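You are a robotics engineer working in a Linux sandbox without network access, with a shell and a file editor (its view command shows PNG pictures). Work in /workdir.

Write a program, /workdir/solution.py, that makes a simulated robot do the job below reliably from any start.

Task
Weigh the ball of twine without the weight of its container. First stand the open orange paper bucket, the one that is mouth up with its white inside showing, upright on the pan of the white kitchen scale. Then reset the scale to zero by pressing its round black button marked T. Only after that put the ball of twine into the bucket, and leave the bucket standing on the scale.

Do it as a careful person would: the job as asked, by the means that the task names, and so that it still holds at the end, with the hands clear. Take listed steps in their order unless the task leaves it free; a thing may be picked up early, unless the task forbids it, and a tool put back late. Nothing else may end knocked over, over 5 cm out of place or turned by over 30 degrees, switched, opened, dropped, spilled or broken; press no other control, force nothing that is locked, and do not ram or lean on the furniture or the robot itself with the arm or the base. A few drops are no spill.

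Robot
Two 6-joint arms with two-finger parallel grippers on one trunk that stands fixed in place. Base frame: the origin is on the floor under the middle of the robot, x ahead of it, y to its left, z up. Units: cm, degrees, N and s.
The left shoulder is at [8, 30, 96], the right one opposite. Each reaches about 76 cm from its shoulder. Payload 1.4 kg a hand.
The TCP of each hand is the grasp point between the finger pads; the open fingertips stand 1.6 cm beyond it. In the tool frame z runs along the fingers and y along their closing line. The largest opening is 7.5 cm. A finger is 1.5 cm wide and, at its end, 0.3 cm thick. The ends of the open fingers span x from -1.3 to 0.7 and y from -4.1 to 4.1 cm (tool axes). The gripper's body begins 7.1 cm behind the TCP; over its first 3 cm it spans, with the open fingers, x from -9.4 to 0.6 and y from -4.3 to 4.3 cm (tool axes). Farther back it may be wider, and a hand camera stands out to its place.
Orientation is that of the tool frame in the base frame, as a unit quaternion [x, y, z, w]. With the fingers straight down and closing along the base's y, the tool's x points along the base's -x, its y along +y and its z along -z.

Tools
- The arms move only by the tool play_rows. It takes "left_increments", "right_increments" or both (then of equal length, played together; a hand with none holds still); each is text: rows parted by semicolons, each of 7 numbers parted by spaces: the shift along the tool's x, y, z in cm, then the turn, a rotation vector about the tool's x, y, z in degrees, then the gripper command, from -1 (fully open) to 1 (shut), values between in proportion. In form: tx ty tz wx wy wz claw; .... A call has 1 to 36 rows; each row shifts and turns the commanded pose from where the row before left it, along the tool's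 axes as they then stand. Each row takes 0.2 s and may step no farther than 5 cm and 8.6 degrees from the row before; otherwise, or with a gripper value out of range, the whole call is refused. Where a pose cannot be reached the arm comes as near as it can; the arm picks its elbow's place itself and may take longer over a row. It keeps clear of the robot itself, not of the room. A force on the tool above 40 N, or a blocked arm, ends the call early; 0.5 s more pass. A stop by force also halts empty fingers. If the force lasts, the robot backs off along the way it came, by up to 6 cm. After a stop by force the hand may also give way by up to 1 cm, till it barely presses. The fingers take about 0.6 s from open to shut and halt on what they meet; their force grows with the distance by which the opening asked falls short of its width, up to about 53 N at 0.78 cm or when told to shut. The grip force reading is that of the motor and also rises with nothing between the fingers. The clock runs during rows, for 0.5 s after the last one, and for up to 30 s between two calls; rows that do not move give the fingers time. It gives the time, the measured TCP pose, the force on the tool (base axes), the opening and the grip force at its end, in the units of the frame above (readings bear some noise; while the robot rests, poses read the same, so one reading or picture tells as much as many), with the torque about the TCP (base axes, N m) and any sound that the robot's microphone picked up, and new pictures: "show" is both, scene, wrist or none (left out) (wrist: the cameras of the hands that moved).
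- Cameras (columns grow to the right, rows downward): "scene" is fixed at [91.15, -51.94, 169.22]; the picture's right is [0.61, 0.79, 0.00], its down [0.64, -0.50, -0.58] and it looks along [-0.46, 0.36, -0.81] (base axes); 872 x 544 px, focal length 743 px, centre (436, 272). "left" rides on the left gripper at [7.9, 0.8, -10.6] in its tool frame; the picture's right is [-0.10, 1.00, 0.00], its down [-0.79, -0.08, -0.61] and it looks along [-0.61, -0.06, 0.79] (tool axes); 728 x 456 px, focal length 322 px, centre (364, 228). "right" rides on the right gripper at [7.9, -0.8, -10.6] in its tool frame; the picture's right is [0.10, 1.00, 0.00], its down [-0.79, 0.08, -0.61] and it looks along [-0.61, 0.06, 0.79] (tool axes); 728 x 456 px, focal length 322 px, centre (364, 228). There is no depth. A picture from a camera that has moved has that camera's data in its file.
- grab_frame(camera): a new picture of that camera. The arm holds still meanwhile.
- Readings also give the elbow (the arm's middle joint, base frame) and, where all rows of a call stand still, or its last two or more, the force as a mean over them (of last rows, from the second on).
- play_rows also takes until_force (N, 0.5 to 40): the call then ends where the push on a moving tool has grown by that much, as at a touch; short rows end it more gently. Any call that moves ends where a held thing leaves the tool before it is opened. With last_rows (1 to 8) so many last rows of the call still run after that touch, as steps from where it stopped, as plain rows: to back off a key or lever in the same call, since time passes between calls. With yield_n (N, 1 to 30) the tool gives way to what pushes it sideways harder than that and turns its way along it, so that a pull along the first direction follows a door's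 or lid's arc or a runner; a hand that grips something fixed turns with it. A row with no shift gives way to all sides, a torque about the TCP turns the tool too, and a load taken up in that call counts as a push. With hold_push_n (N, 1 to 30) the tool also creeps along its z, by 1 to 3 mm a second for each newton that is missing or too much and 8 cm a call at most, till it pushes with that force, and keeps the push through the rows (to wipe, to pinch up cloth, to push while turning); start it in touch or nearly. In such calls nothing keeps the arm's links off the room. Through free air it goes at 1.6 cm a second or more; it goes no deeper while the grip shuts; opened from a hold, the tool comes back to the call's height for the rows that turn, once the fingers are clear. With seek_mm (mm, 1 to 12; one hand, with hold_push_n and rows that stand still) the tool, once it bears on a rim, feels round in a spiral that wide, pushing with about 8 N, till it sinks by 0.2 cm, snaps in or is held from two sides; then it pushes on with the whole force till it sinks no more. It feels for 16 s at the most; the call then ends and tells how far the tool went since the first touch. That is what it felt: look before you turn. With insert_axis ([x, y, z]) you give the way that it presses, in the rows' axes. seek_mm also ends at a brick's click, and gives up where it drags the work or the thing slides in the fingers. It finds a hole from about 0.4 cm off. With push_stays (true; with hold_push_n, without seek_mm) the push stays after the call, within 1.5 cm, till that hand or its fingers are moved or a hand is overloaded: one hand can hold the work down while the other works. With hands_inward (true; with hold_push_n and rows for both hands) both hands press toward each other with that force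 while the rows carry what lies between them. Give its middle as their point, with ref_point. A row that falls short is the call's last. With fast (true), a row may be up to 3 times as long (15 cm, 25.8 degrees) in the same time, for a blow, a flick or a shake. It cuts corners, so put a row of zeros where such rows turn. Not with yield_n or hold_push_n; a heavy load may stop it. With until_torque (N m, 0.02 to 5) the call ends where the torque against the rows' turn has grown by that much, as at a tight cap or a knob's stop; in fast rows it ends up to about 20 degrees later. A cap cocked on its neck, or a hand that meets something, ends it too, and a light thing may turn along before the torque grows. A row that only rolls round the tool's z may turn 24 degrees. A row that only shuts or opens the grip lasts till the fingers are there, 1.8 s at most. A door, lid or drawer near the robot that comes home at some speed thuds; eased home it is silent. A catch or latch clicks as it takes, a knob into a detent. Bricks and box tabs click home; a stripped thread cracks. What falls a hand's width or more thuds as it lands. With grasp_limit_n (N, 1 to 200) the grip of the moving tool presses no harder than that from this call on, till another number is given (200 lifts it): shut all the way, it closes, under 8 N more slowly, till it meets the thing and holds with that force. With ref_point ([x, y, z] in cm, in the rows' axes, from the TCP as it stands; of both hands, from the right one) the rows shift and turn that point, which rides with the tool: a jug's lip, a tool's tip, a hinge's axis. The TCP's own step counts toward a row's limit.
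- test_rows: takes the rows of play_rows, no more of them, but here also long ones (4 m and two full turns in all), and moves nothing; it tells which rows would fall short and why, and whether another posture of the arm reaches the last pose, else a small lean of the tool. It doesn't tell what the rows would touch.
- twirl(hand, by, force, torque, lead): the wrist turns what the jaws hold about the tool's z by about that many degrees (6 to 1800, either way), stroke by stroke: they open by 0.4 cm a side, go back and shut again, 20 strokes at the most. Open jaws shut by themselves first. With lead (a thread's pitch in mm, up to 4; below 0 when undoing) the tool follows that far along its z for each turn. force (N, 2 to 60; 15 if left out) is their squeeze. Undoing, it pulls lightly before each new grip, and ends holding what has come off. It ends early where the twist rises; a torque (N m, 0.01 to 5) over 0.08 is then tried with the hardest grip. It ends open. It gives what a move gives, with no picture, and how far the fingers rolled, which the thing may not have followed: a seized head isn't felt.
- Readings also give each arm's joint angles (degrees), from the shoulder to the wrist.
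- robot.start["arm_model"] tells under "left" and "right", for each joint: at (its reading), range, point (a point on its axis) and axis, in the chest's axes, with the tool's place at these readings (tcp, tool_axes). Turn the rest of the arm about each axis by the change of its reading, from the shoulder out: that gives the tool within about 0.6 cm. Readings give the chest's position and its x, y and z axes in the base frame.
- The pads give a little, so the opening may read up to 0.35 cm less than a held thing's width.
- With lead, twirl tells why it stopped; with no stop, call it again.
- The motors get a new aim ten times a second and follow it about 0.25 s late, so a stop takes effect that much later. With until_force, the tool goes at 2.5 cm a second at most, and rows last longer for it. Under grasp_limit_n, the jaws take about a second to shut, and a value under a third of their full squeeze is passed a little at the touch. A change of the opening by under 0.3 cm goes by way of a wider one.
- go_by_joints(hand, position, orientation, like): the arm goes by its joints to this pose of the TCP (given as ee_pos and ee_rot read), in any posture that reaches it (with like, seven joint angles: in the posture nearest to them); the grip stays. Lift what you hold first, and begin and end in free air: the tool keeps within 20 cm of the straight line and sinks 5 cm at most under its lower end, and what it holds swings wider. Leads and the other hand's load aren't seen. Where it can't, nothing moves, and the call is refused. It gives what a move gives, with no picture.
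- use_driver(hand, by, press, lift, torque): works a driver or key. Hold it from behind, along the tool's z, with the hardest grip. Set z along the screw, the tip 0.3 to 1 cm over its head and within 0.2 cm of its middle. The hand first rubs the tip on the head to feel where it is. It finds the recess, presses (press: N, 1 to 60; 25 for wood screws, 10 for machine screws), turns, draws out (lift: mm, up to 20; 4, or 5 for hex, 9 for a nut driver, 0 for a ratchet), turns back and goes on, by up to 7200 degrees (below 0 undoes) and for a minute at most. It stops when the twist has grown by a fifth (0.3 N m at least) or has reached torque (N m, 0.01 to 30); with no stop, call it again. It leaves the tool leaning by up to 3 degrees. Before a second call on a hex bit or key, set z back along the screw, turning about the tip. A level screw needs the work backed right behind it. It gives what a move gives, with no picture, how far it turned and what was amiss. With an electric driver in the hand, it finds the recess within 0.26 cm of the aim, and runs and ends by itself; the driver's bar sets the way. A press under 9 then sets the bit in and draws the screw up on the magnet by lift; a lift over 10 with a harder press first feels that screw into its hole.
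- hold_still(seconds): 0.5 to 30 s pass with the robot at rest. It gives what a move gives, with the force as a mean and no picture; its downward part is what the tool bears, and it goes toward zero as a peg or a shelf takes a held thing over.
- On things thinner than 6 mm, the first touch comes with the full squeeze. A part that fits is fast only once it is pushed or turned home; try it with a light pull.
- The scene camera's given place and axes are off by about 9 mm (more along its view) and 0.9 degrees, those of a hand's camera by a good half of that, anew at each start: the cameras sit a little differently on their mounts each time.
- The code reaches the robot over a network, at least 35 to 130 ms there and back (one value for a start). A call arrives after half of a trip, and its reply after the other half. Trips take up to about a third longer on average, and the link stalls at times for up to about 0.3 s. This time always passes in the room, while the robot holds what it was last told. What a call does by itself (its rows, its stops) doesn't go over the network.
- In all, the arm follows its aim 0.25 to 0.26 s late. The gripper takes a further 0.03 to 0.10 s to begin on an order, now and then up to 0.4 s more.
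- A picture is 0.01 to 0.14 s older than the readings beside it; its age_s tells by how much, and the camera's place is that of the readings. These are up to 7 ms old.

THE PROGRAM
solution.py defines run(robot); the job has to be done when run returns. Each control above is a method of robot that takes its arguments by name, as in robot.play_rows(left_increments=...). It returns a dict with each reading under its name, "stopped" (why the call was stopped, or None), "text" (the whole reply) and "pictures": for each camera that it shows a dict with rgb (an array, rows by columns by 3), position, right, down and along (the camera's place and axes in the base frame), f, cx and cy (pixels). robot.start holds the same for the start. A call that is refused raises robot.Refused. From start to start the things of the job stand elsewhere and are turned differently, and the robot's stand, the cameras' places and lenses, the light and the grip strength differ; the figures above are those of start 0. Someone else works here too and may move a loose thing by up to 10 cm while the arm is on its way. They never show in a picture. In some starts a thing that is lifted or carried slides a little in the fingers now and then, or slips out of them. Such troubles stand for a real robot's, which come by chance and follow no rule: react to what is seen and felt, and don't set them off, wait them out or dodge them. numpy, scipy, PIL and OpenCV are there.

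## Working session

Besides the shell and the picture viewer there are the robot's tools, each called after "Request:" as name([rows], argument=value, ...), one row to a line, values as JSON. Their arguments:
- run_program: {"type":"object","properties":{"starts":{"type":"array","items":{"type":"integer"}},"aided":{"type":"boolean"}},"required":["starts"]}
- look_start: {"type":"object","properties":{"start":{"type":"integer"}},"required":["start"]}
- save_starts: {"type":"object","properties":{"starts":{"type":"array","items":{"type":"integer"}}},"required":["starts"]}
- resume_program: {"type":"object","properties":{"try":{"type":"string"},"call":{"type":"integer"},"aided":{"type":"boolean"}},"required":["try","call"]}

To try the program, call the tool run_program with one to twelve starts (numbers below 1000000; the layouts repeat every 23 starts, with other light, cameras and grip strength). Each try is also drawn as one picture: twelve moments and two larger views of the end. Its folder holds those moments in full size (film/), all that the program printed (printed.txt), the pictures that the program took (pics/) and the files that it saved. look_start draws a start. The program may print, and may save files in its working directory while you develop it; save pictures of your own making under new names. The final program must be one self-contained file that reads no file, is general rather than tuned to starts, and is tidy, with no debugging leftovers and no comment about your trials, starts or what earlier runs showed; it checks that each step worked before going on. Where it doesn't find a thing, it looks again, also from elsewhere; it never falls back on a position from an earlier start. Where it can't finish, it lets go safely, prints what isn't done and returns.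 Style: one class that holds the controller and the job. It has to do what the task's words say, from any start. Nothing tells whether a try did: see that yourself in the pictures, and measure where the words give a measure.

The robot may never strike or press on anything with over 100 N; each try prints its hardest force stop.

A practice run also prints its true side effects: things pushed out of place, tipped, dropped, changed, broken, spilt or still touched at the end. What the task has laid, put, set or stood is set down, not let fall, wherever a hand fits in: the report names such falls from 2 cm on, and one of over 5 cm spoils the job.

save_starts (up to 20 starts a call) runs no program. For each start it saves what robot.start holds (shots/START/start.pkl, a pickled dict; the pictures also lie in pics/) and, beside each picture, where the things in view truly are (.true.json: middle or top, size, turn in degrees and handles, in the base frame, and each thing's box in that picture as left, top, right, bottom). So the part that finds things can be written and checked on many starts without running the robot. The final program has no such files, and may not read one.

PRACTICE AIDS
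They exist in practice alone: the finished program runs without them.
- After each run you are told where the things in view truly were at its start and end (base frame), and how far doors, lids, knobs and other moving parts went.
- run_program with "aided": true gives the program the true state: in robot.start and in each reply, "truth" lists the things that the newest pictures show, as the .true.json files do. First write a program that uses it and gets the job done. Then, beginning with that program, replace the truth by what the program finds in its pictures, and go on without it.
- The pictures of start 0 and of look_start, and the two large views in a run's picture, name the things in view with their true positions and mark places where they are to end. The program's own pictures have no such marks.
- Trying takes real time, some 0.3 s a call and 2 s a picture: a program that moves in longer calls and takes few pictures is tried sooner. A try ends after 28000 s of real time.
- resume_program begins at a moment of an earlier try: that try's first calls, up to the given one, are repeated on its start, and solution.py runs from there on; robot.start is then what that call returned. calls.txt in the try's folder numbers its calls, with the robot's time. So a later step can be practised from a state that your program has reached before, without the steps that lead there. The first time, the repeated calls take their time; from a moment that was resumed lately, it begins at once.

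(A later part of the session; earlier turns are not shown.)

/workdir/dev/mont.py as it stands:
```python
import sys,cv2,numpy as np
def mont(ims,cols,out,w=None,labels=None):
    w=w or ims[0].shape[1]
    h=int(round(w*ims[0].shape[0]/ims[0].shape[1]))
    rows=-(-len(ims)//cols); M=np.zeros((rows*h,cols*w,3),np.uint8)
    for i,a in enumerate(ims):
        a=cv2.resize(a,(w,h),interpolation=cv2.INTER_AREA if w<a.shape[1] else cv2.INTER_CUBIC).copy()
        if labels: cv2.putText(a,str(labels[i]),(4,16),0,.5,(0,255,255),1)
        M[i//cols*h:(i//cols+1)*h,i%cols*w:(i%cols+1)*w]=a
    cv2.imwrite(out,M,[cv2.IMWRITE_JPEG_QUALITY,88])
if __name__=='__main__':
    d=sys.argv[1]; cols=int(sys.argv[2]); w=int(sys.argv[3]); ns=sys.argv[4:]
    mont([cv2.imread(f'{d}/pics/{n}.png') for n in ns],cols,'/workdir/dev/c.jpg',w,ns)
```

```bash
cd /workdir; ls; ls dev runs; cat dev/final.py | sed -n 1,430p
```

```text
dev
pics
runs
shots
solution.py
start0
dev:
base.py
c.jpg
crop.py
e1.py
e2.py
e3.py
e4.py
final.py
kin.py
m0.jpg
m1.jpg
m2.jpg
m3.jpg
mk.sh
mont.py
sh.py
summ.py
t1.py
t2.py
t3.py
t4.py
tail.py
tv.py
vis.py
vm.py
y.py

runs:
003_start1
004_start1
005_start7
006_start1
007_start1
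008_start1
009_start1
009_start14
009_start21
009_start7
"""Weighs a ball of twine net: the bucket goes on the scale, the scale is zeroed, the ball goes in.

Things are found by fitting their outlines to the pictures. The right hand carries the bucket by
its rim and presses T, the left hand carries the ball, and the idle hand's camera watches.
Lengths are in cm and angles in degrees.
"""
from itertools import product

import cv2
import numpy as np
from scipy.spatial.transform import Rotation

HANDS = ("left", "right")
UP, UPRIGHT, DOWNWARD = np.array([0.0, 0.0, 1.0]), np.eye(3), np.diag([-1.0, 1.0, -1.0])
FINGERTIP = np.array([0.0, 0.0, 1.6])
OPEN, AJAR, SPREAD, SHUT = -1.0, -0.3, 0.3, 1.0
TABLE = 75.0
FREE_HEIGHT, ELBOW_ROOM = TABLE + 22.0, 27.0

# Each thing's own frame lies in the middle of its foot. The scale's x points away from its display.
BUCKET_HEIGHT, BUCKET_FLOOR, BAND_HEIGHT, RIM_RADIUS, FOOT_RADIUS, TAPER = 14.4, 0.9, 2.5, 8.5, 6.55, 7.5
PAN_HEIGHT, PAN_HALF, PAN_CORNER = 1.8, np.array([11.0, 8.5]), 2.0
BUCKET_SEAT = np.array([1.3, 0.0, PAN_HEIGHT])
BUTTON, BUTTON_RADIUS = np.array([-8.6, -5.5, 2.05]), 0.87
DISPLAY, DISPLAY_HALF = np.array([-8.6, 0.0, PAN_HEIGHT]), np.array([1.17, 2.93])
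BALL_RADIUS, BALL_HEIGHT, BALL_STRETCH, HOLE_RADIUS = 3.65, 7.2, 1.15, 1.05
BALL_MIDDLE, HOLE = UP * BALL_HEIGHT / 2, UP * BALL_HEIGHT


# ---------------------------------------------------------------- geometry

def turn(axis, angle):
    return Rotation.from_euler(axis, angle, degrees=True).as_matrix()


def unit(v):
    return v / (np.linalg.norm(v, axis=-1, keepdims=True) + 1e-9)


def level(angle):
    """Horizontal unit vectors at the given bearings."""
    a = np.radians(angle)
    return np.stack([np.cos(a), np.sin(a), 0 * a], -1)


def around(count):
    return level((np.arange(count) + 0.5) * 360.0 / count)


def flat(v):
    return v * [1, 1, 0]


def bearing(v):
    return np.degrees(np.arctan2(v[..., 1], v[..., 0]))


def apart(a, b):
    return float(np.linalg.norm(flat(a - b)))


def slope(rotation):
    """How far a thing leans from upright."""
    return float(np.degrees(np.arccos(np.clip(rotation[2, 2], -1, 1))))


def spot(thing, point):
    """Where a point of a thing's own frame lies."""
    return thing["place"] + thing["rotation"] @ point


def patch(middle, radius, step):
    """A level grid of places round a point."""
    x, y = np.meshgrid(*[np.arange(-radius, radius + 1e-6, step)] * 2)
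    return middle + np.stack([x, y, 0 * x], -1)[np.hypot(x, y) <= radius]


def wall_radius(height):
    return FOOT_RADIUS + np.tan(np.radians(TAPER)) * height


def aim(heading, tilt, roll=0.0, lean=0.0):
    """A tool orientation: fingers down, then tilted forward along the heading and leant sideways."""
    return turn("z", heading) @ turn("x", lean) @ turn("y", -tilt) @ DOWNWARD @ turn("z", roll)


def arm_layout(start, hand):
    """The links of an arm, in the upright plane that its first joint turns."""
    model, chest, axes = start["arm_model"][hand], start["chest position"], np.array(start["chest axes"])
    points, hinges = model["point"] @ axes + chest, model["axis"] @ axes
    wrist = points[6] + hinges[6] * ((points[5] - points[6]) @ hinges[6])
    plane = np.array([np.cross(hinges[1], UP), UP])
    links = np.diff([points[0], points[1], points[3], points[4], wrist], axis=0) @ plane.T
    return dict(base=points[0], shoulder=np.array([links[0, 0], points[1, 2]]),
                lengths=np.linalg.norm(links[1:], axis=1),
                wrist=(model["tool_axes"] @ axes) @ (wrist - model["tcp"] @ axes - chest),
                zero=model["at"][4] - bearing(links[2]) + bearing(links[3]),
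                limits=np.ptp(model["range"], axis=1)[4:] / 2)


def slack(arm, position, rotation):
    """How many degrees a pose leaves to the nearest limit of the wrist; a cm of reach counts as four."""
    upper, fore, hand = arm["lengths"]
    wrist = position + rotation @ arm["wrist"]
    out, fingers = unit(flat(wrist - arm["base"])), rotation[:, 2]
    side, last = np.cross(UP, out), unit(np.array([fingers @ out, fingers[2]]))
    span = np.array([apart(wrist, arm["base"]), wrist[2]]) - hand * last - arm["shoulder"]
    far = np.linalg.norm(span)
    forearm = bearing(span) - np.degrees(np.arccos(np.clip((far ** 2 + fore ** 2 - upper ** 2) / (2 * far * fore), -1, 1)))
    joints = [arm["zero"] + forearm - bearing(last), 1.25 * np.degrees(np.arcsin(fingers @ side)),
              np.degrees(np.arccos(np.clip(unit(side - fingers * (fingers @ side)) @ rotation[:, 1], -1, 1)))]
    return min(*(arm["limits"] - np.abs(joints)), 4 * (upper + fore - far), 4 * (far - 14))


# ---------------------------------------------------------------- outlines
# A shape gives, for eyes (M, 1, 3) in the thing's own frame, the edges that they see.
# The contrast of an edge is the step in (lightness, redness, yellowness) from its outside
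# to its inside, weighted so that a clear edge gives 1 or more.

def edge(points, tangent, outward, contrast, seen=True, bead=0.0, signed=True, weight=1.0):
    return dict(points=points, tangent=tangent, outward=outward, contrast=np.float32(contrast),
                seen=seen, bead=bead, signed=signed, weight=weight)


def circle(centre, radius, count, contrast):
    out = around(count)
    return edge(centre + radius * out, np.cross(UP, out), out, contrast)


def rectangle(centre, half, corner, count, contrast, bead=0.0):
    points, outs = [], []
    for angle, depth, width in zip((0, 90, 180, 270), np.tile(half, 2), np.tile(half[::-1], 2)):
        out, along = level(angle), level(angle + 90)
        steps = np.linspace(-1, 1, max(2, round(count * width / half.sum() / 2)))
        points += [out * depth + along * s * (width - max(corner, 0.5)) for s in steps]
        outs += [out] * len(steps)
        if corner:
            outs.append(level(angle + 45))
            points.append(out * (depth - corner) + along * (width - corner) + outs[-1] * corner)
    return edge(centre + np.array(points), np.cross(UP, outs), np.array(outs), contrast, bead=bead)


def bucket_shape(eye):
    cosine = wall_radius(eye[..., 2]) / (np.hypot(eye[..., 0], eye[..., 1]) + 1e-6)
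    half = np.degrees(np.arccos(np.clip(cosine, -1, 1)))
    walled, rim = half > 15, UP * (BUCKET_HEIGHT - 0.2)
    near = level(bearing(eye) + half * np.linspace(-0.85, 0.85, 17))
    far = level(bearing(eye) + 180 + (180 - half) * np.linspace(-0.97, 0.97, 25))
    sides = level(bearing(eye) + half * np.repeat([-1, 1], 7))
    heights = np.tile(np.linspace(3.5, 13.0, 7), 2)[:, None]
    along = np.cross(UP, near)
    return [
        edge(rim + RIM_RADIUS * near, along, -UP, (0, -4, 0), walled, bead=0.2),
        edge(rim + RIM_RADIUS * far, np.cross(UP, far), far, (6, 4, 9), eye[..., 2] > rim[2] + 1,
             bead=0.2, signed=False),
        edge(UP * heights + wall_radius(heights) * sides, UP + sides * np.tan(np.radians(TAPER)), sides,
             (0, 4, 0), walled),
        edge(UP * BAND_HEIGHT + wall_radius(BAND_HEIGHT) * near, along, -UP, (0, 3, 0), walled, weight=0.5),
        edge(FOOT_RADIUS * near, along, -UP, (-1.5, -6, 0), walled, weight=0.5)]


SCALE_EDGES = [
    rectangle(UP * (PAN_HEIGHT - 0.3), PAN_HALF - 0.3, PAN_CORNER - 0.3, 40, (2.5, -3, 8), bead=0.3),
    rectangle(DISPLAY, DISPLAY_HALF, 0, 16, (-5, -10, 3)),
    circle(BUTTON - UP * 0.1, BUTTON_RADIUS, 12, (-2.5, 0, 0))]


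def scale_shape(eye):
    return SCALE_EDGES


def ball_shape(eye):
    stretch = np.array([1, 1, BALL_STRETCH])
    sight = (eye - BALL_MIDDLE) / stretch
    share = np.minimum(BALL_RADIUS / np.linalg.norm(sight, axis=-1, keepdims=True), 0.99)
    axis, ring = unit(sight), around(32)
    first = unit(np.cross(axis, level(37.0)))
    out = first * ring[:, :1] + np.cross(axis, first) * ring[:, 1:2]
    points = BALL_RADIUS * (axis * share + out * np.sqrt(1 - share ** 2)) * stretch
    return [edge(BALL_MIDDLE + points, np.cross(axis, out) * stretch, out, (0, 1.5, 3.5),
                 np.abs(points[..., 2]) < BALL_HEIGHT / 2),
            circle(HOLE, HOLE_RADIUS, 16, (-3, 0, 0))]


def finger_shape(gap):
    """The outline of the two fingers' ends, in the tool frame."""
    outer = np.array([[0.6, 0.29, 1.25], [0.6, 0.38, 0.7], [0.6, 0.5, 0.0], [0.6, 0.72, -1.0]])
    inner = np.array([[0.4, 0, 1.6], [-0.55, 0, 1.55], [-1.0, 0, 0.95], [-1.7, 0, 0.3]])
    end = np.array([[0.55, 0.1, 1.6], [0.55, 0.2, 1.6]])
    edges = []
    for side in (-1, 1):
        for line, out in ((outer, (0, side, 0)), (inner, (0, -side, 0)), (end, UP)):
            line = (line + [0, gap / 2, 0]) * [1, side, 1]
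            steps = np.repeat(np.diff(line, axis=0), 3, axis=0)
            points = np.repeat(line[:-1], 3, axis=0) + steps * np.resize([0.17, 0.5, 0.83], (len(steps), 1))
            edges.append(edge(points, unit(steps), np.array(out), (-2, 0, 0)))
    return lambda eye: edges


# The shape, the height to aim a camera at, the grid step of a search, and the yaws to try.
KINDS = dict(bucket=dict(shape=bucket_shape, height=9.0, step=1.2, yaws=[0]),
             scale=dict(shape=scale_shape, height=3.0, step=1.3, yaws=range(-64, 65, 8)),
             ball=dict(shape=ball_shape, height=4.0, step=0.8, yaws=[0]))


# ---------------------------------------------------------------- vision

def camera_axes(picture):
    return np.array([picture[name] for name in ("right", "down", "along")], float)


def prepare(picture, pivot=None):
    """A view: a picture's colour features and camera. Its pose error turns about the pivot."""
    logs = np.log(cv2.GaussianBlur(picture["rgb"].astype(np.float32), (0, 0), 0.7) + 8)
    features = np.dstack([logs.mean(2), logs[..., 0] - logs[..., 1], logs[..., 1] - logs[..., 2]])
    eye = np.array(picture["position"], float)
    return dict(features=features, soft=cv2.GaussianBlur(features, (0, 0), 1.5),
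                free=np.ones(features.shape[:2], np.uint8), eye=eye, axes=camera_axes(picture),
                f=picture["f"], centre=np.array([picture["cx"], picture["cy"]]) - 0.5,
                pivot=eye if pivot is None else pivot, askew=0.0 if pivot is None else 3.0)


def straighten(view, slant):
    """The view with the camera's slant, as a fit has found it, taken out."""
    return dict(view, eye=view["pivot"] + (view["eye"] - view["pivot"]) @ slant,
                axes=view["axes"] @ slant, askew=0.3)


def depth(view, points):
    return (points - view["eye"]) @ view["axes"][2]


def pixels(view, points):
    local = (points - view["eye"]) @ view["axes"].T
    return local[..., :2] / np.maximum(local[..., 2:], 0.5) * view["f"] + view["centre"]


def sample(image, spots):
    spots = np.float32(spots)
    values = cv2.remap(image, spots.reshape(-1, spots.shape[-2], 2), None, cv2.INTER_LINEAR)
    return values.reshape(spots.shape[:-1] + image.shape[2:])


def hide(view, points, margin=4):
    """The view with the part that the hull of these points covers left out."""
    if depth(view, points).min() < 2:
        return view
    hull = cv2.convexHull(np.int32(pixels(view, points)))
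    free = cv2.fillConvexPoly(view["free"].copy(), hull, 0)
    return dict(view, free=cv2.polylines(free, [hull], True, 0, 2 * margin))


def hide_gripper(view, position, rotation, gap):
    for side in (-1, 1):
        finger = [(x, side * (gap / 2 + y), z) for x, z, thick in
                  ((0.6, 1.6, 0.3), (-0.6, 1.6, 0.3), (0.6, -6.3, 2.4), (-8.0, -6.3, 2.4)) for y in (0, thick)]
        view = hide(view, position + np.array(finger) @ rotation.T)
    half = max(gap / 2 + 2.5, 5)
    body = [(x, y, z) for x in (0.7, -9.4) for y in (-half, half) for z in (-6.3, -10)]
    return hide(view, position + np.array(body) @ rotation.T)


def hide_bucket(view, bucket):
    hull = np.vstack([around(16) * FOOT_RADIUS, around(16) * RIM_RADIUS + UP * BUCKET_HEIGHT])
    return hide(view, bucket["place"] + hull @ bucket["rotation"].T)


def trace(view, shape, places, rotation):
    """The edges of a shape at several places: points, directions across them, and which show."""
    eye = ((view["eye"] - places) @ rotation)[:, None]
    for e in shape(eye):
        across = unit(np.cross(e["tangent"], e["points"] - eye))
        across = across * np.sign((across * e["outward"]).sum(-1, keepdims=True))
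        points = (e["points"] + e["bead"] * across) @ rotation.T + places[:, None]
        yield e, points, across @ rotation.T, e["seen"] & (sample(view["free"], pixels(view, points)) > 0)


def strength(e, step):
    return step @ e["contrast"] if e["signed"] else np.linalg.norm(step * e["contrast"], axis=-1)


def match(view, shape, places, rotation, spread):
    """How well the colours on both sides of the outline agree with a shape at each place."""
    total, shown, count = 0.0, 0.0, 0
    for e, points, across, seen in trace(view, shape, places, rotation):
        inside, outside = (sample(view["soft"], pixels(view, points + s * across)) for s in (-spread, spread))
        value = np.clip(strength(e, inside - outside) * (0.7 if e["signed"] else 0.4), -0.5, 1)
        total, shown, count = total + (value * seen).sum(1), shown + seen.sum(1), count + seen.shape[1]
    return total / (shown + 0.25 * count)


def search(view, shape, places, rotations, spread, count):
    """The best few distinct poses of a shape among the given places and rotations."""
    places, poses = places[depth(view, places) > 2], []
    if len(places):
        scores = np.array([match(view, shape, places, rotation, spread) for rotation in rotations])
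        while len(poses) < count and scores.max() > 0.1:
            i, j = np.unravel_index(scores.argmax(), scores.shape)
            poses.append((places[j], rotations[i]))
            scores[:, np.linalg.norm(places - places[j], axis=1) < 4 * spread] = 0
    return poses


def find_edges(view, shape, place, rotation, reach, least):
    """For each point of the outline, the angle across it to the best edge within reach."""
    rows, grid = [], np.linspace(-1, 1, 21)
    for group, (e, points, across, seen) in enumerate(trace(view, shape, place[None], rotation)):
        points, across, seen = points[0], across[0], seen[0]
        sight, far = unit(points - view["eye"]), np.linalg.norm(points - view["eye"], axis=1)
        pixel = far / view["f"] * np.clip(sight @ view["axes"][2], 0.3, 1) ** 1.5
        span = np.maximum(reach, least * pixel)
        line = points[:, None] + (span[:, None] * grid)[..., None] * across[:, None]
        jump = (np.maximum(span / 8, 1.5 * pixel)[:, None] * across)[:, None]
        aside = (np.cross(across, sight) * 1.2 * pixel[:, None])[:, None]
        value = strength(e, sum(side * sample(view["features"], pixels(view, line - side * jump + k * aside))
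                                for side in (1, -1) for k in (-1, 0, 1)) / 3)
        for side in (1, -1):
            value = value * sample(view["free"], pixels(view, line + 1.5 * side * jump))
        best = 1 + (np.sqrt(np.maximum(value, 0)) * (1 - 0.35 * grid ** 2))[:, 1:-1].argmax(1)
        before, peak, after = (value[np.arange(len(best)), best + k] for k in (-1, 0, 1))
        fine = np.clip((after - before) / (2 * np.maximum(2 * peak - before - after, 1e-3)), -1, 1)
        rows.append(dict(points=points, across=across, seen=seen, angle=(grid[best] + 0.1 * fine) * span / far,
                         clear=seen * np.clip(2 * peak - 0.7, 0, 1), span=span / far,
                         near=(1.3 * pixel + 0.06) / far, weight=np.full(len(far), e["weight"]),
                         group=np.full(len(far), group)))
    return {key: np.concatenate([row[key] for row in rows]) for key in rows[0]}


def fit(view, shape, place, rotation, doubt, reaches=(1.4, 1.0, 0.6, 0.35, 0.2)):
    """Pulls a shape onto the edges in a view.

    The unknowns are the thing's shift (3), its turn about the base axes (3) and the camera's
    slant about its pivot (3). `doubt` holds how far each is expected to be from zero."""
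    doubt, x = np.maximum(np.array(doubt, float), 1e-4), np.zeros(9)

    def posed(y):
        own, slant = Rotation.from_rotvec(y[3:].reshape(2, 3), degrees=True).as_matrix()
        return view["pivot"] + slant @ (place + y[:3] - view["pivot"]), slant @ own @ rotation, own, slant

    def bearings(y, local, across):
        at, frame = posed(y)[:2]
        return (unit(local @ frame.T + at - view["eye"]) * across).sum(1)

    for reach in reaches:
        at, frame = posed(x)[:2]
        found = find_edges(view, shape, at, frame, reach, 3.0)
        outline, step = ((found["points"] - at) @ frame, found["across"]), np.zeros(9)
        slopes = (np.array([bearings(x + d, *outline) for d in np.eye(9) * 0.01]) - bearings(x, *outline)) / 0.01
        for width in (0.6, 0.4, 0.25, 0.25):
            miss = (step @ slopes - found["angle"]) / (width * found["span"])
            trust = found["clear"] * found["weight"] / (1 + miss ** 2) / (0.4 * found["span"]) ** 2
            step = np.linalg.solve((slopes * trust) @ slopes.T + np.diag(doubt ** -2),
                                   slopes @ (trust * found["angle"]) - x / doubt ** 2)
        x = x + step
    at, frame, own, slant = posed(x)
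    found = find_edges(view, shape, at, frame, 0.3, 4.0)
    seen, weight = found["seen"], found["weight"]
    hits = found["clear"] * (np.abs(found["angle"]) < found["near"] / weight)
    return dict(place=place + x[:3], rotation=own @ rotation, slant=slant,
                shares=np.bincount(found["group"], hits) / np.maximum(np.bincount(found["group"], seen), 3),
                quality=(hits * weight).sum() / ((seen * weight).sum() + 0.08 * len(seen)))


def mount_error(view, position, rotation, gap):
    """How far a hand's camera sits from its given place (tool axes), told by its own open fingers."""
    shape, places = finger_shape(gap), position + patch(np.zeros(3), 1.8, 0.12) @ view["axes"]
    best = fit(view, shape, places[match(view, shape, places, rotation, 0.12).argmax()], rotation,
               [0.8] * 3 + [0.3] * 3 + [0] * 3, (0.4, 0.3, 0.2, 0.1, 0.1))
    return (position - best["place"] - (best["rotation"] - rotation) @ FINGERTIP) @ rotation, best["quality"]


def shows_load(view, scale):
    """Whether the display's text is longer than "0 g"; None if it can't be read."""
    across, along = np.meshgrid(np.linspace(-0.4, 0.8, 9), np.linspace(-2.7, 2.7, 55))
    spots = pixels(view, scale["place"] + (DISPLAY + np.dstack([across, along, 0 * along])) @ scale["rotation"].T)
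    light = sample(view["features"], spots)[..., 0]
    ink = (np.percentile(light, 85) - light).max(1)
    if not sample(view["free"], spots).all() or ink.max() < 0.2:
        return None
    return bool(np.ptp(along[ink > 0.5 * ink.max(), 0]) > 3.3)


# ---------------------------------------------------------------- controller and job

class Weigher:
    def __init__(self, robot):
        self.robot, self.reading = robot, robot.start
        self.command = {hand: self.pose(hand) for hand in HANDS}
        self.claw = dict.fromkeys(HANDS, OPEN)
        self.arms = {hand: arm_layout(robot.start, hand) for hand in HANDS}
        self.mounts = {}
        for hand in HANDS:
            picture, (position, rotation) = robot.start["pictures"][hand], self.pose(hand)
            self.mounts[hand] = dict(place=(picture["position"] - position) @ rotation,
                                     axes=camera_axes(picture) @ rotation, error=np.zeros(3), quality=0.6)
        self.things = {}
        self.way_back = self.loaded = None
        self.bucket_handled = self.bucket_placed = self.tared = self.ball_handled = self.ball_released = False
        self.presses = 0

    # ---- moving

    def pose(self, hand):
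        return (np.array(self.reading[hand + "_ee_pos"], float),
                Rotation.from_quat(self.reading[hand + "_ee_rot"]).as_matrix())

    def gap(self, hand):
        return self.reading[hand + "_finger_gap"]

    def heading(self, hand, place):
        return float(bearing(place - self.arms[hand]["base"]))

    def strain(self, hand, rotation, *positions):
        """A cost for poses near or beyond the arm's limits."""
        return 6 * max(0.0, 5 - min(slack(self.arms[hand], position, rotation) for position in positions))

    def move(self, hand, *poses, claw=None, step=3.0, **options):
        """Moves a hand along straight lines through the poses. Tells whether it got to the end."""
        if claw is not None:
            self.claw[hand] = claw
        rows, (position, rotation) = [], self.command[hand]
        for goal, aimed in poses:
            spin = Rotation.from_matrix(rotation.T @ aimed).as_rotvec(degrees=True)
            count = int(max(np.linalg.norm(goal - position) / step, np.linalg.norm(spin) / 7)) + 1
            for _ in range(count):
                rows.append([*(goal - position) @ rotation / count, *spin / count, self.claw[hand]])
                rotation = rotation @ Rotation.from_rotvec(spin / count, degrees=True).as_matrix()
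            position = goal
        for first in range(0, len(rows), 36):
            text = "; ".join(" ".join(f"{value:.4f}" for value in row) for row in rows[first:first + 36])
```

```bash
cd /workdir; cat dev/final.py | sed -n 431,900p
```

```text
            self.reading = self.robot.play_rows(**{hand + "_increments": text}, **options)
            if self.reading["stopped"] or any("out of reach" in key for key in self.reading):
                self.command[hand] = self.pose(hand)
                return False
        self.command[hand] = position, rotation
        return True

    def nudge(self, hand, shift, **options):
        position, rotation = self.command[hand]
        return self.move(hand, (position + shift, rotation), **options)

    def grip(self, hand, claw, **options):
        self.nudge(hand, 0 * UP, claw=claw, **options)

    def reach(self, hand, position, rotation, within=2.0, **options):
        """Moves to a pose and makes up for what the soft joints leave undone. Tells whether it is there."""
        if not self.move(hand, (position, rotation), **options):
            self.move(hand, (position, rotation), step=1.5)
        for _ in range(3):
            miss = position - self.pose(hand)[0]
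            if np.abs(miss).max() < within or np.linalg.norm(miss) > 5:
                break
            self.nudge(hand, 0.8 * miss)
        return np.linalg.norm(position - self.pose(hand)[0]) < within + 1

    def rise(self, hand):
        """Lifts a hand to free height, drawing it in as far as its reach asks."""
        position, rotation = self.command[hand]
        if position[2] < FREE_HEIGHT - 1:
            inward = -level(self.heading(hand, position))
            places = [flat(position) + UP * FREE_HEIGHT + inward * back for back in range(0, 16, 2)]
            self.move(hand, (min(places, key=lambda place: self.strain(hand, rotation, place)), rotation))

    def park(self, hand):
        base = self.arms[hand]["base"]
        heading = 12 * np.sign(base[1])
        position = flat(base) + 27 * level(heading) + UP * (FREE_HEIGHT + 1)
        if np.linalg.norm(self.command[hand][0] - position) > 3:
            self.rise(hand)
            self.reach(hand, position, aim(heading, 10), claw=OPEN)

    def watch(self, hand, target, distance, room=0.0):
        """Puts a hand in free air, at least `room` aside of the target, with its camera on it."""
        mount, inward, options = self.mounts[hand], -np.sign(self.arms[hand]["base"][1]), []
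        for swing, tilt in product((0, 15, 30), range(-10, 66, 5)):
            rotation = aim(self.heading(hand, target) + inward * swing, tilt)
            for extra in range(0, 21, 4):
                ray = unit(np.array([0, -0.28, 1])) @ mount["axes"] * (distance + extra)
                position = target - rotation @ (mount["place"] + ray)
                cost = 0.6 * tilt + 0.2 * swing + extra + self.strain(hand, rotation, position)
                cost += 20 * max(0, FREE_HEIGHT - position[2]) + 8 * max(0, room - apart(position, target))
                options.append((cost, position, rotation))
        self.rise(hand)
        self.reach(hand, *min(options, key=lambda option: option[0])[1:], claw=OPEN)

    # ---- seeing

    def look(self, camera):
        picture = self.robot.grab_frame(camera=camera)["pictures"][camera]
        if camera == "scene":
            return prepare(picture)
        mount, gap = self.mounts[camera], self.gap(camera)
        rotation = camera_axes(picture).T @ mount["axes"]
        position = picture["position"] - rotation @ mount["place"]
        view = prepare(picture, position)
        if gap > 7.2 and mount["quality"] < 0.88:
            error, quality = mount_error(view, position, rotation, gap)
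            if quality > mount["quality"]:
                mount.update(error=error, quality=quality)
        view["eye"] = view["eye"] + rotation @ mount["error"]
        other = HANDS[camera == "left"]
        return hide_gripper(hide_gripper(view, position, rotation, gap), *self.pose(other), self.gap(other))

    def settle_on(self, view, name, poses, least, lean):
        """Fits a thing from each of the poses, and keeps the best fit if that is good enough."""
        doubt = [3, 3, 1.2, lean, lean, 10 if name == "scale" else 0, view["askew"], view["askew"], 0]
        fits = [fit(view, KINDS[name]["shape"], *pose, doubt) for pose in poses]
        best = max(fits, key=lambda found: found["quality"], default=None)
        if best is None or best["quality"] < least:
            return None
        self.things[name] = best
        return best

    def unblocked(self, view, name):
        return hide_bucket(view, self.things["bucket"]) if name == "scale" and "bucket" in self.things else view

    def leaning(self, name):
        return 5.0 if name == "bucket" and self.bucket_handled else 0.5

    def track(self, view, name, radius=4.0, least=0.55, lean=None):
        """Measures a thing near where it was last seen."""
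        if name not in self.things:
            return None
        view, last = self.unblocked(view, name), self.things[name]
        rotations = [turn("z", yaw) @ last["rotation"] for yaw in ((-6, 0, 6) if name == "scale" else (0,))]
        poses = search(view, KINDS[name]["shape"], patch(last["place"], radius, 0.4), rotations, 0.5, 2)
        poses.append((last["place"], last["rotation"]))
        return self.settle_on(view, name, poses, least, lean or self.leaning(name))

    def scan(self, view, name, yaws=None):
        """Looks for a thing wherever the view shows the table."""
        view, kind = self.unblocked(view, name), KINDS[name]
        places = patch(np.array([55.0, 0.0, TABLE + 0.5]), 62, kind["step"])
        places = places[np.abs(places[:, 0] - 55) < 33]
        places = places[np.abs(pixels(view, places + UP * kind["height"]) / view["centre"] - 1).max(1) < 1.05]
        poses = search(view, kind["shape"], places, [turn("z", yaw) for yaw in yaws or kind["yaws"]],
                       0.75 * kind["step"], 5)
        return self.settle_on(view, name, poses, 0.55, self.leaning(name))

    def hunt(self, hand, name):
        """Looks for a lost thing with the scene camera, then with each hand from several places."""
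        yaws = range(-176, 180, 8) if name == "scale" else None
        for side in HANDS:
            self.park(side)
        if self.scan(self.look("scene"), name, yaws):
            return
        for side in (hand, HANDS[hand == "left"]):
            base = self.arms[side]["base"]
            for reach, inward in ((45, 0), (50, 35), (65, 10)):
                self.watch(side, flat(base) + UP * TABLE + reach * level(-inward * np.sign(base[1])), 42)
                found = self.scan(self.look(side), name, yaws)
                if found:
                    break
            self.park(side)
            if found:
                return
        raise RuntimeError(f"the {name} is nowhere to be seen")

    def locate(self, hand, name, distance, room=0.0):
        """Brings a hand's camera to a thing and measures it. Gives the thing and the view."""
        for attempt in range(5):
            if name not in self.things:
                self.hunt(hand, name)
            aimed = self.things[name]["place"]
            self.watch(hand, aimed + UP * KINDS[name]["height"], distance + 3 * (attempt // 2), room)
            view = self.look(hand)
            found = self.track(view, name, least=0.62) or self.scan(view, name)
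            if found is None:
                del self.things[name]
            elif apart(found["place"], aimed) < 5:
                return found, straighten(view, found["slant"])
        raise RuntimeError(f"the {name} can't be measured")

    def hover(self, hand, name, point, rotation):
        """Steers the fingertips to just over a point of a thing. Gives the way from them to that point."""
        miss = None
        for height, within in ((5.0, 1.0), (2.0, 0.2), (2.0, 0.15), (2.0, 0.15)):
            target = spot(self.things[name], point)
            self.reach(hand, target + UP * height - rotation @ FINGERTIP, rotation, within, step=2.0)
            found = self.track(self.look(hand), name, least=0.45)
            if found is None or apart(spot(found, point), target) > 3:
                return None
            position, actual = self.pose(hand)
            miss = spot(found, point) - position - actual @ FINGERTIP
            if height < 3 and np.linalg.norm(miss[:2]) < 0.3:
                break
        return miss if np.linalg.norm(miss[:2]) < 0.7 else None

    # ---- the bucket

    def pinch_pose(self, bucket, heading, tilt):
        """The right hand's pose with its fingers astride the bucket's wall, on its right side."""
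        height = BUCKET_HEIGHT - np.interp(tilt, (25, 50), (2.0, 1.4))
        rim = level(heading - 90) * wall_radius(height) + UP * height
        return spot(bucket, rim), bucket["rotation"] @ aim(heading, tilt, lean=TAPER)

    def plan_pinch(self, bucket, seat):
        """The tilt, and the headings at both ends of the carry, that the arm reaches most easily."""
        def easiest(thing, tilt):
            options = []
            for swing in range(-60, 21, 10):
                heading = self.heading("right", thing["place"]) + swing
                position, rotation = self.pinch_pose(thing, heading, tilt)
                cost = self.strain("right", rotation, position, position + UP * 5)
                options.append((cost + 0.1 * abs(swing), heading))
            return min(options)

        plans = [(tilt, easiest(bucket, tilt), easiest(seat, tilt)) for tilt in range(20, 66, 5)]
        tilt, take, put = min(plans, key=lambda plan: plan[0] + plan[1][0] + plan[2][0])
        return tilt, take[1], put[1]

    def holds_bucket(self):
        return 0.12 < self.gap("right") < 1.5

    def take_bucket(self, seat):
        """Pinches the bucket's rim and lifts it. Gives the hand's pose for the seat, or None."""
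        for _ in range(4):
            bucket = self.things["bucket"]
            tilt, heading, last_heading = self.plan_pinch(bucket, seat)
            position, rotation = self.pinch_pose(bucket, heading, tilt)
            self.reach("right", position + UP * 6.5 - 5 * level(heading), rotation, 1.5, claw=AJAR)
            found = self.track(self.look("right"), "bucket", least=0.5)
            if found is None:
                return None
            aimed, (position, rotation) = position, self.pinch_pose(found, heading, tilt)
            if np.linalg.norm(position - aimed) < 1.2:
                break
        else:
            return None
        self.bucket_handled = True
        if self.move("right", (position - UP * 0.4, rotation), step=1.5):
            miss = position - self.pose("right")[0]
            if 0.35 < np.linalg.norm(miss) < 1.8:
                self.nudge("right", miss)
            self.grip("right", SHUT, grasp_limit_n=25)
            self.way_back = "right", [(position + UP * 4.5, rotation), (position, rotation)], AJAR
            if self.holds_bucket():
                self.move("right", (position + UP * max(2.5, TABLE + 5 - found["place"][2]), rotation), step=1.0)
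            if self.holds_bucket():
                return self.pinch_pose(seat, last_heading, tilt)
        self.let_go("right", AJAR)
        return None

    def let_go(self, hand, claw):
        self.way_back = None
        self.grip(hand, claw)
        self.nudge(hand, UP * 6.5, step=1.5)

    def place_bucket(self):
        seat = dict(place=spot(self.things["scale"], BUCKET_SEAT), rotation=UPRIGHT)
        bucket = self.locate("right", "bucket", 32)[0]
        self.locate("left", "scale", 36, ELBOW_ROOM - 3)
        self.things["bucket"] = bucket
        pose = self.take_bucket(seat)
        if pose is None:
            return
        position, rotation = pose
        self.reach("right", position + UP * 2.7, rotation, 1.5, step=1.5)
        self.things["bucket"], drop = dict(seat, place=seat["place"] + UP * 2.7), 2.7
        for _ in range(5):
            if not self.holds_bucket():
                break
            view = self.look("left")
            scale = self.track(view, "scale") or self.scan(view, "scale")
            bucket = scale and self.track(straighten(view, scale["slant"]), "bucket", least=0.5)
            if not bucket:
                break
            miss = spot(scale, BUCKET_SEAT) - bucket["place"]
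            drop = -miss[2]
            if np.linalg.norm(miss[:2]) < 0.7:
                break
            shift = flat(miss) + UP * max(0.0, 2 - drop)
            drop += shift[2]
            self.nudge("right", shift, step=1.5)
            self.things["bucket"] = dict(bucket, place=bucket["place"] + shift)
        if self.holds_bucket():
            lag = self.pose("right")[0][2] - self.command["right"][0][2]
            self.nudge("right", UP * (lag - drop - 0.8), step=0.7)
        self.things["bucket"] = seat
        self.let_go("right", AJAR)

    def stands_on_pan(self, hand, room=0.0):
        """Looks at the scale and reads it. Tells whether the bucket stands upright, wholly on its pan."""
        scale, view = self.locate(hand, "scale", 36, room)
        self.loaded, before = shows_load(view, scale), self.things.get("bucket")
        self.things["bucket"] = dict(place=spot(scale, BUCKET_SEAT), rotation=UPRIGHT)
        bucket = self.track(view, "bucket", radius=6.0)
        if bucket is None:
            del self.things["bucket"]
            if before:
                self.things["bucket"] = before
            return False
        x, y, z = (bucket["place"] - scale["place"]) @ scale["rotation"]
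        return -1.0 < x < 4.5 and abs(y) < 2.2 and abs(z - PAN_HEIGHT) < 1.2 and slope(bucket["rotation"]) < 6

    # ---- the button

    def press_tare(self):
        """Presses T with the shut fingers, leaning away from the bucket and with the hand edgewise to it."""
        button, options = spot(self.things["scale"], BUTTON), []
        for swing in range(-60, 61, 10):
            for tilt in range(22, 63, 5):
                rotation = aim(bearing(self.things["bucket"]["place"] - button) + swing, tilt, roll=90)
                position = button - rotation @ FINGERTIP
                start = position + UP * 6 - 11 * rotation[:, 2]
                cost = self.strain("right", rotation, position, position + UP * 5, start)
                options.append((cost + tilt + 0.5 * abs(swing), start, rotation))
        start, rotation = min(options, key=lambda option: option[0])[1:]
        self.reach("right", start, rotation, claw=SHUT)
        miss = self.hover("right", "scale", BUTTON, rotation)
        if miss is not None:
            above = self.command["right"]
            self.nudge("right", miss - UP * 0.8, step=0.6)
            for _ in range(3 + min(self.presses, 2)):
                if "click" not in self.reading.get("heard", ""):
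                    self.nudge("right", -UP * 0.6, step=0.3)
            self.presses += 1
            self.move("right", above, step=1.5)
        self.move("right", (start, rotation))

    # ---- the ball

    def ball_pose(self, middle, held, least):
        """The left hand's steepest pose that brings the held ball's middle to a place, and its tilt."""
        options = []
        for tilt in range(least, 70, 2):
            rotation = aim(self.heading("left", middle), tilt)
            position = middle - rotation @ held
            options.append((tilt + self.strain("left", rotation, position), position, rotation, tilt))
        return min(options, key=lambda option: option[0])[1:]

    def holds_ball(self):
        return self.gap("left") < 1.9

    def take_ball(self, tilt):
        """Spreads the fingers in the ball's hole and lifts it. Gives its middle in the tool frame, or None."""
        ball = self.things["ball"]
        rotation = aim(self.heading("left", ball["place"]), tilt)
        self.grip("left", SHUT)
        miss = self.hover("left", "ball", HOLE, rotation)
        if miss is None:
            return None
        self.ball_handled = True
        self.nudge("left", miss - UP * 2.4, step=0.7)
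        self.nudge("left", UP * 0.6)
        position = self.pose("left")[0]
        self.grip("left", SPREAD)
        self.way_back = "left", [(position + UP * 4, rotation), (position, rotation)], SHUT
        if self.holds_ball():
            self.move("left", (position + UP * 4.3, rotation), step=1.0)
            ball, (lifted, actual) = self.things["ball"], self.pose("left")
            self.things["ball"] = dict(ball, place=ball["place"] + lifted - position)
            found = self.track(self.look("left"), "ball", radius=1.5, least=0.4, lean=4.0) or self.things["ball"]
            if self.holds_ball() and found["place"][2] > ball["place"][2] + 1.5:
                return (spot(found, BALL_MIDDLE) - lifted) @ actual
            self.things["ball"] = ball
        self.let_go("left", SHUT)
        return None

    def carry_ball(self, *way, step=2.0):
        """Carries the ball through the poses. Tells whether it got there and is still held."""
        self.way_back[1][:0] = way[::-1]
        return self.move("left", *way, step=step) and self.holds_ball()

    def lower_ball(self, bucket, held, tilt):
        """Takes the ball over the rim, sets it on the bucket's floor and draws the hand out."""
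        rest = bucket + UP * BUCKET_FLOOR + BALL_MIDDLE
        rest = rest + level(self.heading("left", rest)) * min(0.13 * (self.ball_pose(rest, held, tilt)[2] - 22), 2.2)
        over, deep, near, down = (self.ball_pose(rest + UP * height, held, tilt)[:2] for height in (16.3, 6, 2, 0))
        if not self.carry_ball(over):
            return
        if self.move("left", deep, near, step=1.5) and self.holds_ball():
            lag = flat(self.pose("left")[0] - near[0])
            self.move("left", (down[0] - lag - UP * 0.8, down[1]), step=0.7)
        if self.holds_ball() and self.pose("left")[0][2] < down[0][2] + 3:
            self.grip("left", SHUT)
            self.ball_released, self.way_back = True, None
        self.move("left", *[pose for pose in (deep, over) if pose[0][2] > self.pose("left")[0][2] - 2], step=2.0)

    def put_ball(self):
        if not self.stands_on_pan("right", ELBOW_ROOM):
            return
        watched = self.things["bucket"]["place"]
        if not self.stands_on_pan("left"):
            return
        bucket = self.things["bucket"]["place"]
        ball = self.locate("left", "ball", 27)[0]
        tilt = max(self.ball_pose(spot(ball, HOLE) + UP * 5, FINGERTIP, 22)[2],
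                   min(30, self.ball_pose(bucket + UP * BUCKET_FLOOR + HOLE, FINGERTIP, 22)[2]))
        held = self.take_ball(tilt)
        if held is None:
            return
        position, rotation = self.command["left"]
        middle = position + rotation @ held
        beside = flat(bucket) + unit(flat(middle - bucket)) * min(15.5, apart(middle, bucket))
        heights = middle[2], bucket[2] + BUCKET_HEIGHT + BALL_RADIUS + 2.8
        if self.carry_ball(*[self.ball_pose(beside + UP * height, held, tilt)[:2] for height in heights]):
            found = self.track(self.look("right"), "bucket", lean=0.5)
            if found:
                moved = flat(found["place"] - watched)
                self.lower_ball(bucket + moved * (np.linalg.norm(moved) > 1.2), held, tilt)
        if self.holds_ball():
            self.take_back()
        self.way_back = None

    def take_back(self):
        """Sets what a hand holds down where it was picked up."""
        if self.way_back:
            hand, way, claw = self.way_back
            self.move(hand, *way, step=1.5)
            self.let_go(hand, claw)

    # ---- the job

    def advance(self):
        """Checks how things stand and does the next step. Tells whether the job is done."""
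        self.park("left")
        self.bucket_placed = self.stands_on_pan("right")
        self.tared = self.tared or (self.bucket_placed and self.presses > 0 and self.loaded is False)
        if not self.bucket_placed:
            self.place_bucket()
        elif not self.tared:
            self.press_tare()
        elif self.ball_handled and self.loaded:
            return True
        else:
            self.put_ball()
        return False

    def run(self):
        done = False
        try:
            for hand in HANDS:
                self.rise(hand)
            scene = prepare(self.robot.start["pictures"]["scene"])
            for name in KINDS:
                self.scan(scene, name)
            done = any(self.advance() for _ in range(14))
        except (RuntimeError, self.robot.Refused) as trouble:
            print("Stopped:", trouble)
            self.take_back()
        for hand in HANDS:
            self.park(hand)
        steps = {"standing the bucket on the scale": self.bucket_placed, "zeroing the scale": self.tared,
                 "putting the ball into the bucket": done}
        print("The ball is in the bucket on the zeroed scale." if done else
              "Not done: " + ", ".join(step for step, finished in steps.items() if not finished) + ".")


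def run(robot):
    Weigher(robot).run()
```

```bash
cd /workdir; cat dev/tail.py; cat dev/mk.sh; cat dev/vm.py
```

```text
# ---- dev only
import time as _time
np.set_printoptions(precision=2, suppress=True, linewidth=200)
_N = dict(bucket='blank bucket', scale='kitchen scale', ball='ball of twine')
PEEK = True
class Dev(Weigher):
    truth = {}; n = 0; im = None; log = None
    def note(s, res):
        for t in res.get('truth', []) or []: s.truth[t['name']] = t
    def move(s, hand, *poses, **kw):
        ok = super().move(hand, *poses, **kw); r = s.reading; s.note(r)
        p, R = s.pose(hand); g, G = poses[-1]
        import sys; f = sys._getframe(1); nm = []
        while f and len(nm) < 3 and f.f_code.co_name not in ('advance', 'run'): nm.append(f.f_code.co_name); f = f.f_back
        print(f"{r['t']:6.1f} {hand[0]} {'<'.join(nm)} {g.round(1)} tilt {np.degrees(np.arccos(-G[2,2])):.0f} err {(p-g).round(1)} r{Rotation.from_matrix(R@G.T).magnitude()*57.3:.1f} F{np.round(r[hand+'_force'])} gap {s.gap(hand)}", '' if ok else ('STOP', r['stopped'], [str(r[k])[:150] for k in r if 'reach' in k]), *[(k, r[k]) for k in r if 'sound' in k or 'heard' in k or 'micro' in k])
        if 'click' in r.get('heard', '') and hand == 'right' and PEEK: s.look('right')
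        return ok
    def flush(s):
        if s.im is not None: cv2.imwrite(f'v{s.n:02d}.jpg', s.im, [cv2.IMWRITE_JPEG_QUALITY, 88])
    def look(s, camera):
        s.flush(); g = s.robot.grab_frame; keep = {}
        class R_:
            def __getattr__(_, k): return getattr(rb, k)
            def grab_frame(_, **kw): keep['r'] = g(**kw); return keep['r']
        rb = s.robot; s.robot = R_()
        try: v = super().look(camera)
        finally: s.robot = rb
        s.note(keep['r']); s.n += 1; s.im = keep['r']['pictures'][camera]['rgb'][..., ::-1].copy()
        cs, _ = cv2.findContours(1 - v['free'], cv2.RETR_LIST, cv2.CHAIN_APPROX_SIMPLE); cv2.drawContours(s.im, cs, -1, (255, 120, 0), 1)
        print(f'   look v{s.n:02d} {camera}', *([s.mounts[camera]['error'], round(s.mounts[camera]['quality'], 2)] if camera in HANDS and s.gap(camera) > 7.2 else []))
        return v
    def settle_on(s, view, name, poses, least, lean):
        old = s.things.get(name); f = super().settle_on(view, name, poses, -1, lean)
        if f is None: print('      ', name, 'no candidate'); return None
        t = s.truth.get(_N[name]); e = ''
        if t: e = f"true-err {(spot(f, UP*t['size'][2]/2)-t['centre']).round(1)} tilt {t['tilt']}"
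        ok = f['quality'] >= least
        print(f"       {name} {f['place'].round(1)} q{f['quality']:.2f} {f['shares']} lean {slope(f['rotation']):.1f} slant {Rotation.from_matrix(f['slant']).as_rotvec(degrees=True)[:2].round(1)} {e}", '' if ok else 'REJECTED')
        if s.im is not None:
            v = straighten(view, f['slant'])
            for _, p, a, seen in trace(v, KINDS[name]['shape'], f['place'][None], f['rotation']):
                for u in pixels(v, p[0])[seen[0]]: cv2.circle(s.im, (int(u[0]*16), int(u[1]*16)), 20, (0, 255, 0) if ok else (255, 0, 255), -1, cv2.LINE_AA, 4)
        if not ok:
            s.things.pop(name)
            if old: s.things[name] = old
            return None
        return f
    def advance(s):
        print('== advance', dict(placed=s.bucket_placed, presses=s.presses, tared=s.tared), 'cpu', round(_time.process_time()))
        return super().advance()
_sl = shows_load
def shows_load(view, scale):
    r = _sl(view, scale); print('       shows_load', r); return r
def run(robot):
    d = Dev(robot); d.note(robot.start)
    try: d.run()
    finally: d.flush()
#!/bin/bash
cd /workdir/dev
if [ "$1" = final ]; then cp final.py ../solution.py; else cat final.py tail.py > ../solution.py; fi
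python3 -c "import sys; sys.dont_write_bytecode=True; sys.path.insert(0,'/workdir'); import solution" && wc -l ../solution.py
import sys,cv2,glob
from mont import mont
d=glob.glob(f'/workdir/runs/{int(sys.argv[1]):03d}_*')[0]
ns=sys.argv[4:] or [f[-6:-4] for f in sorted(glob.glob(d+'/v*.jpg'))]
ims=[cv2.resize(cv2.imread(f'{d}/v{int(n):02d}.jpg'),(728,456)) for n in ns]
mont(ims,int(sys.argv[2]),'/workdir/dev/c.jpg',int(sys.argv[3]),ns)
```

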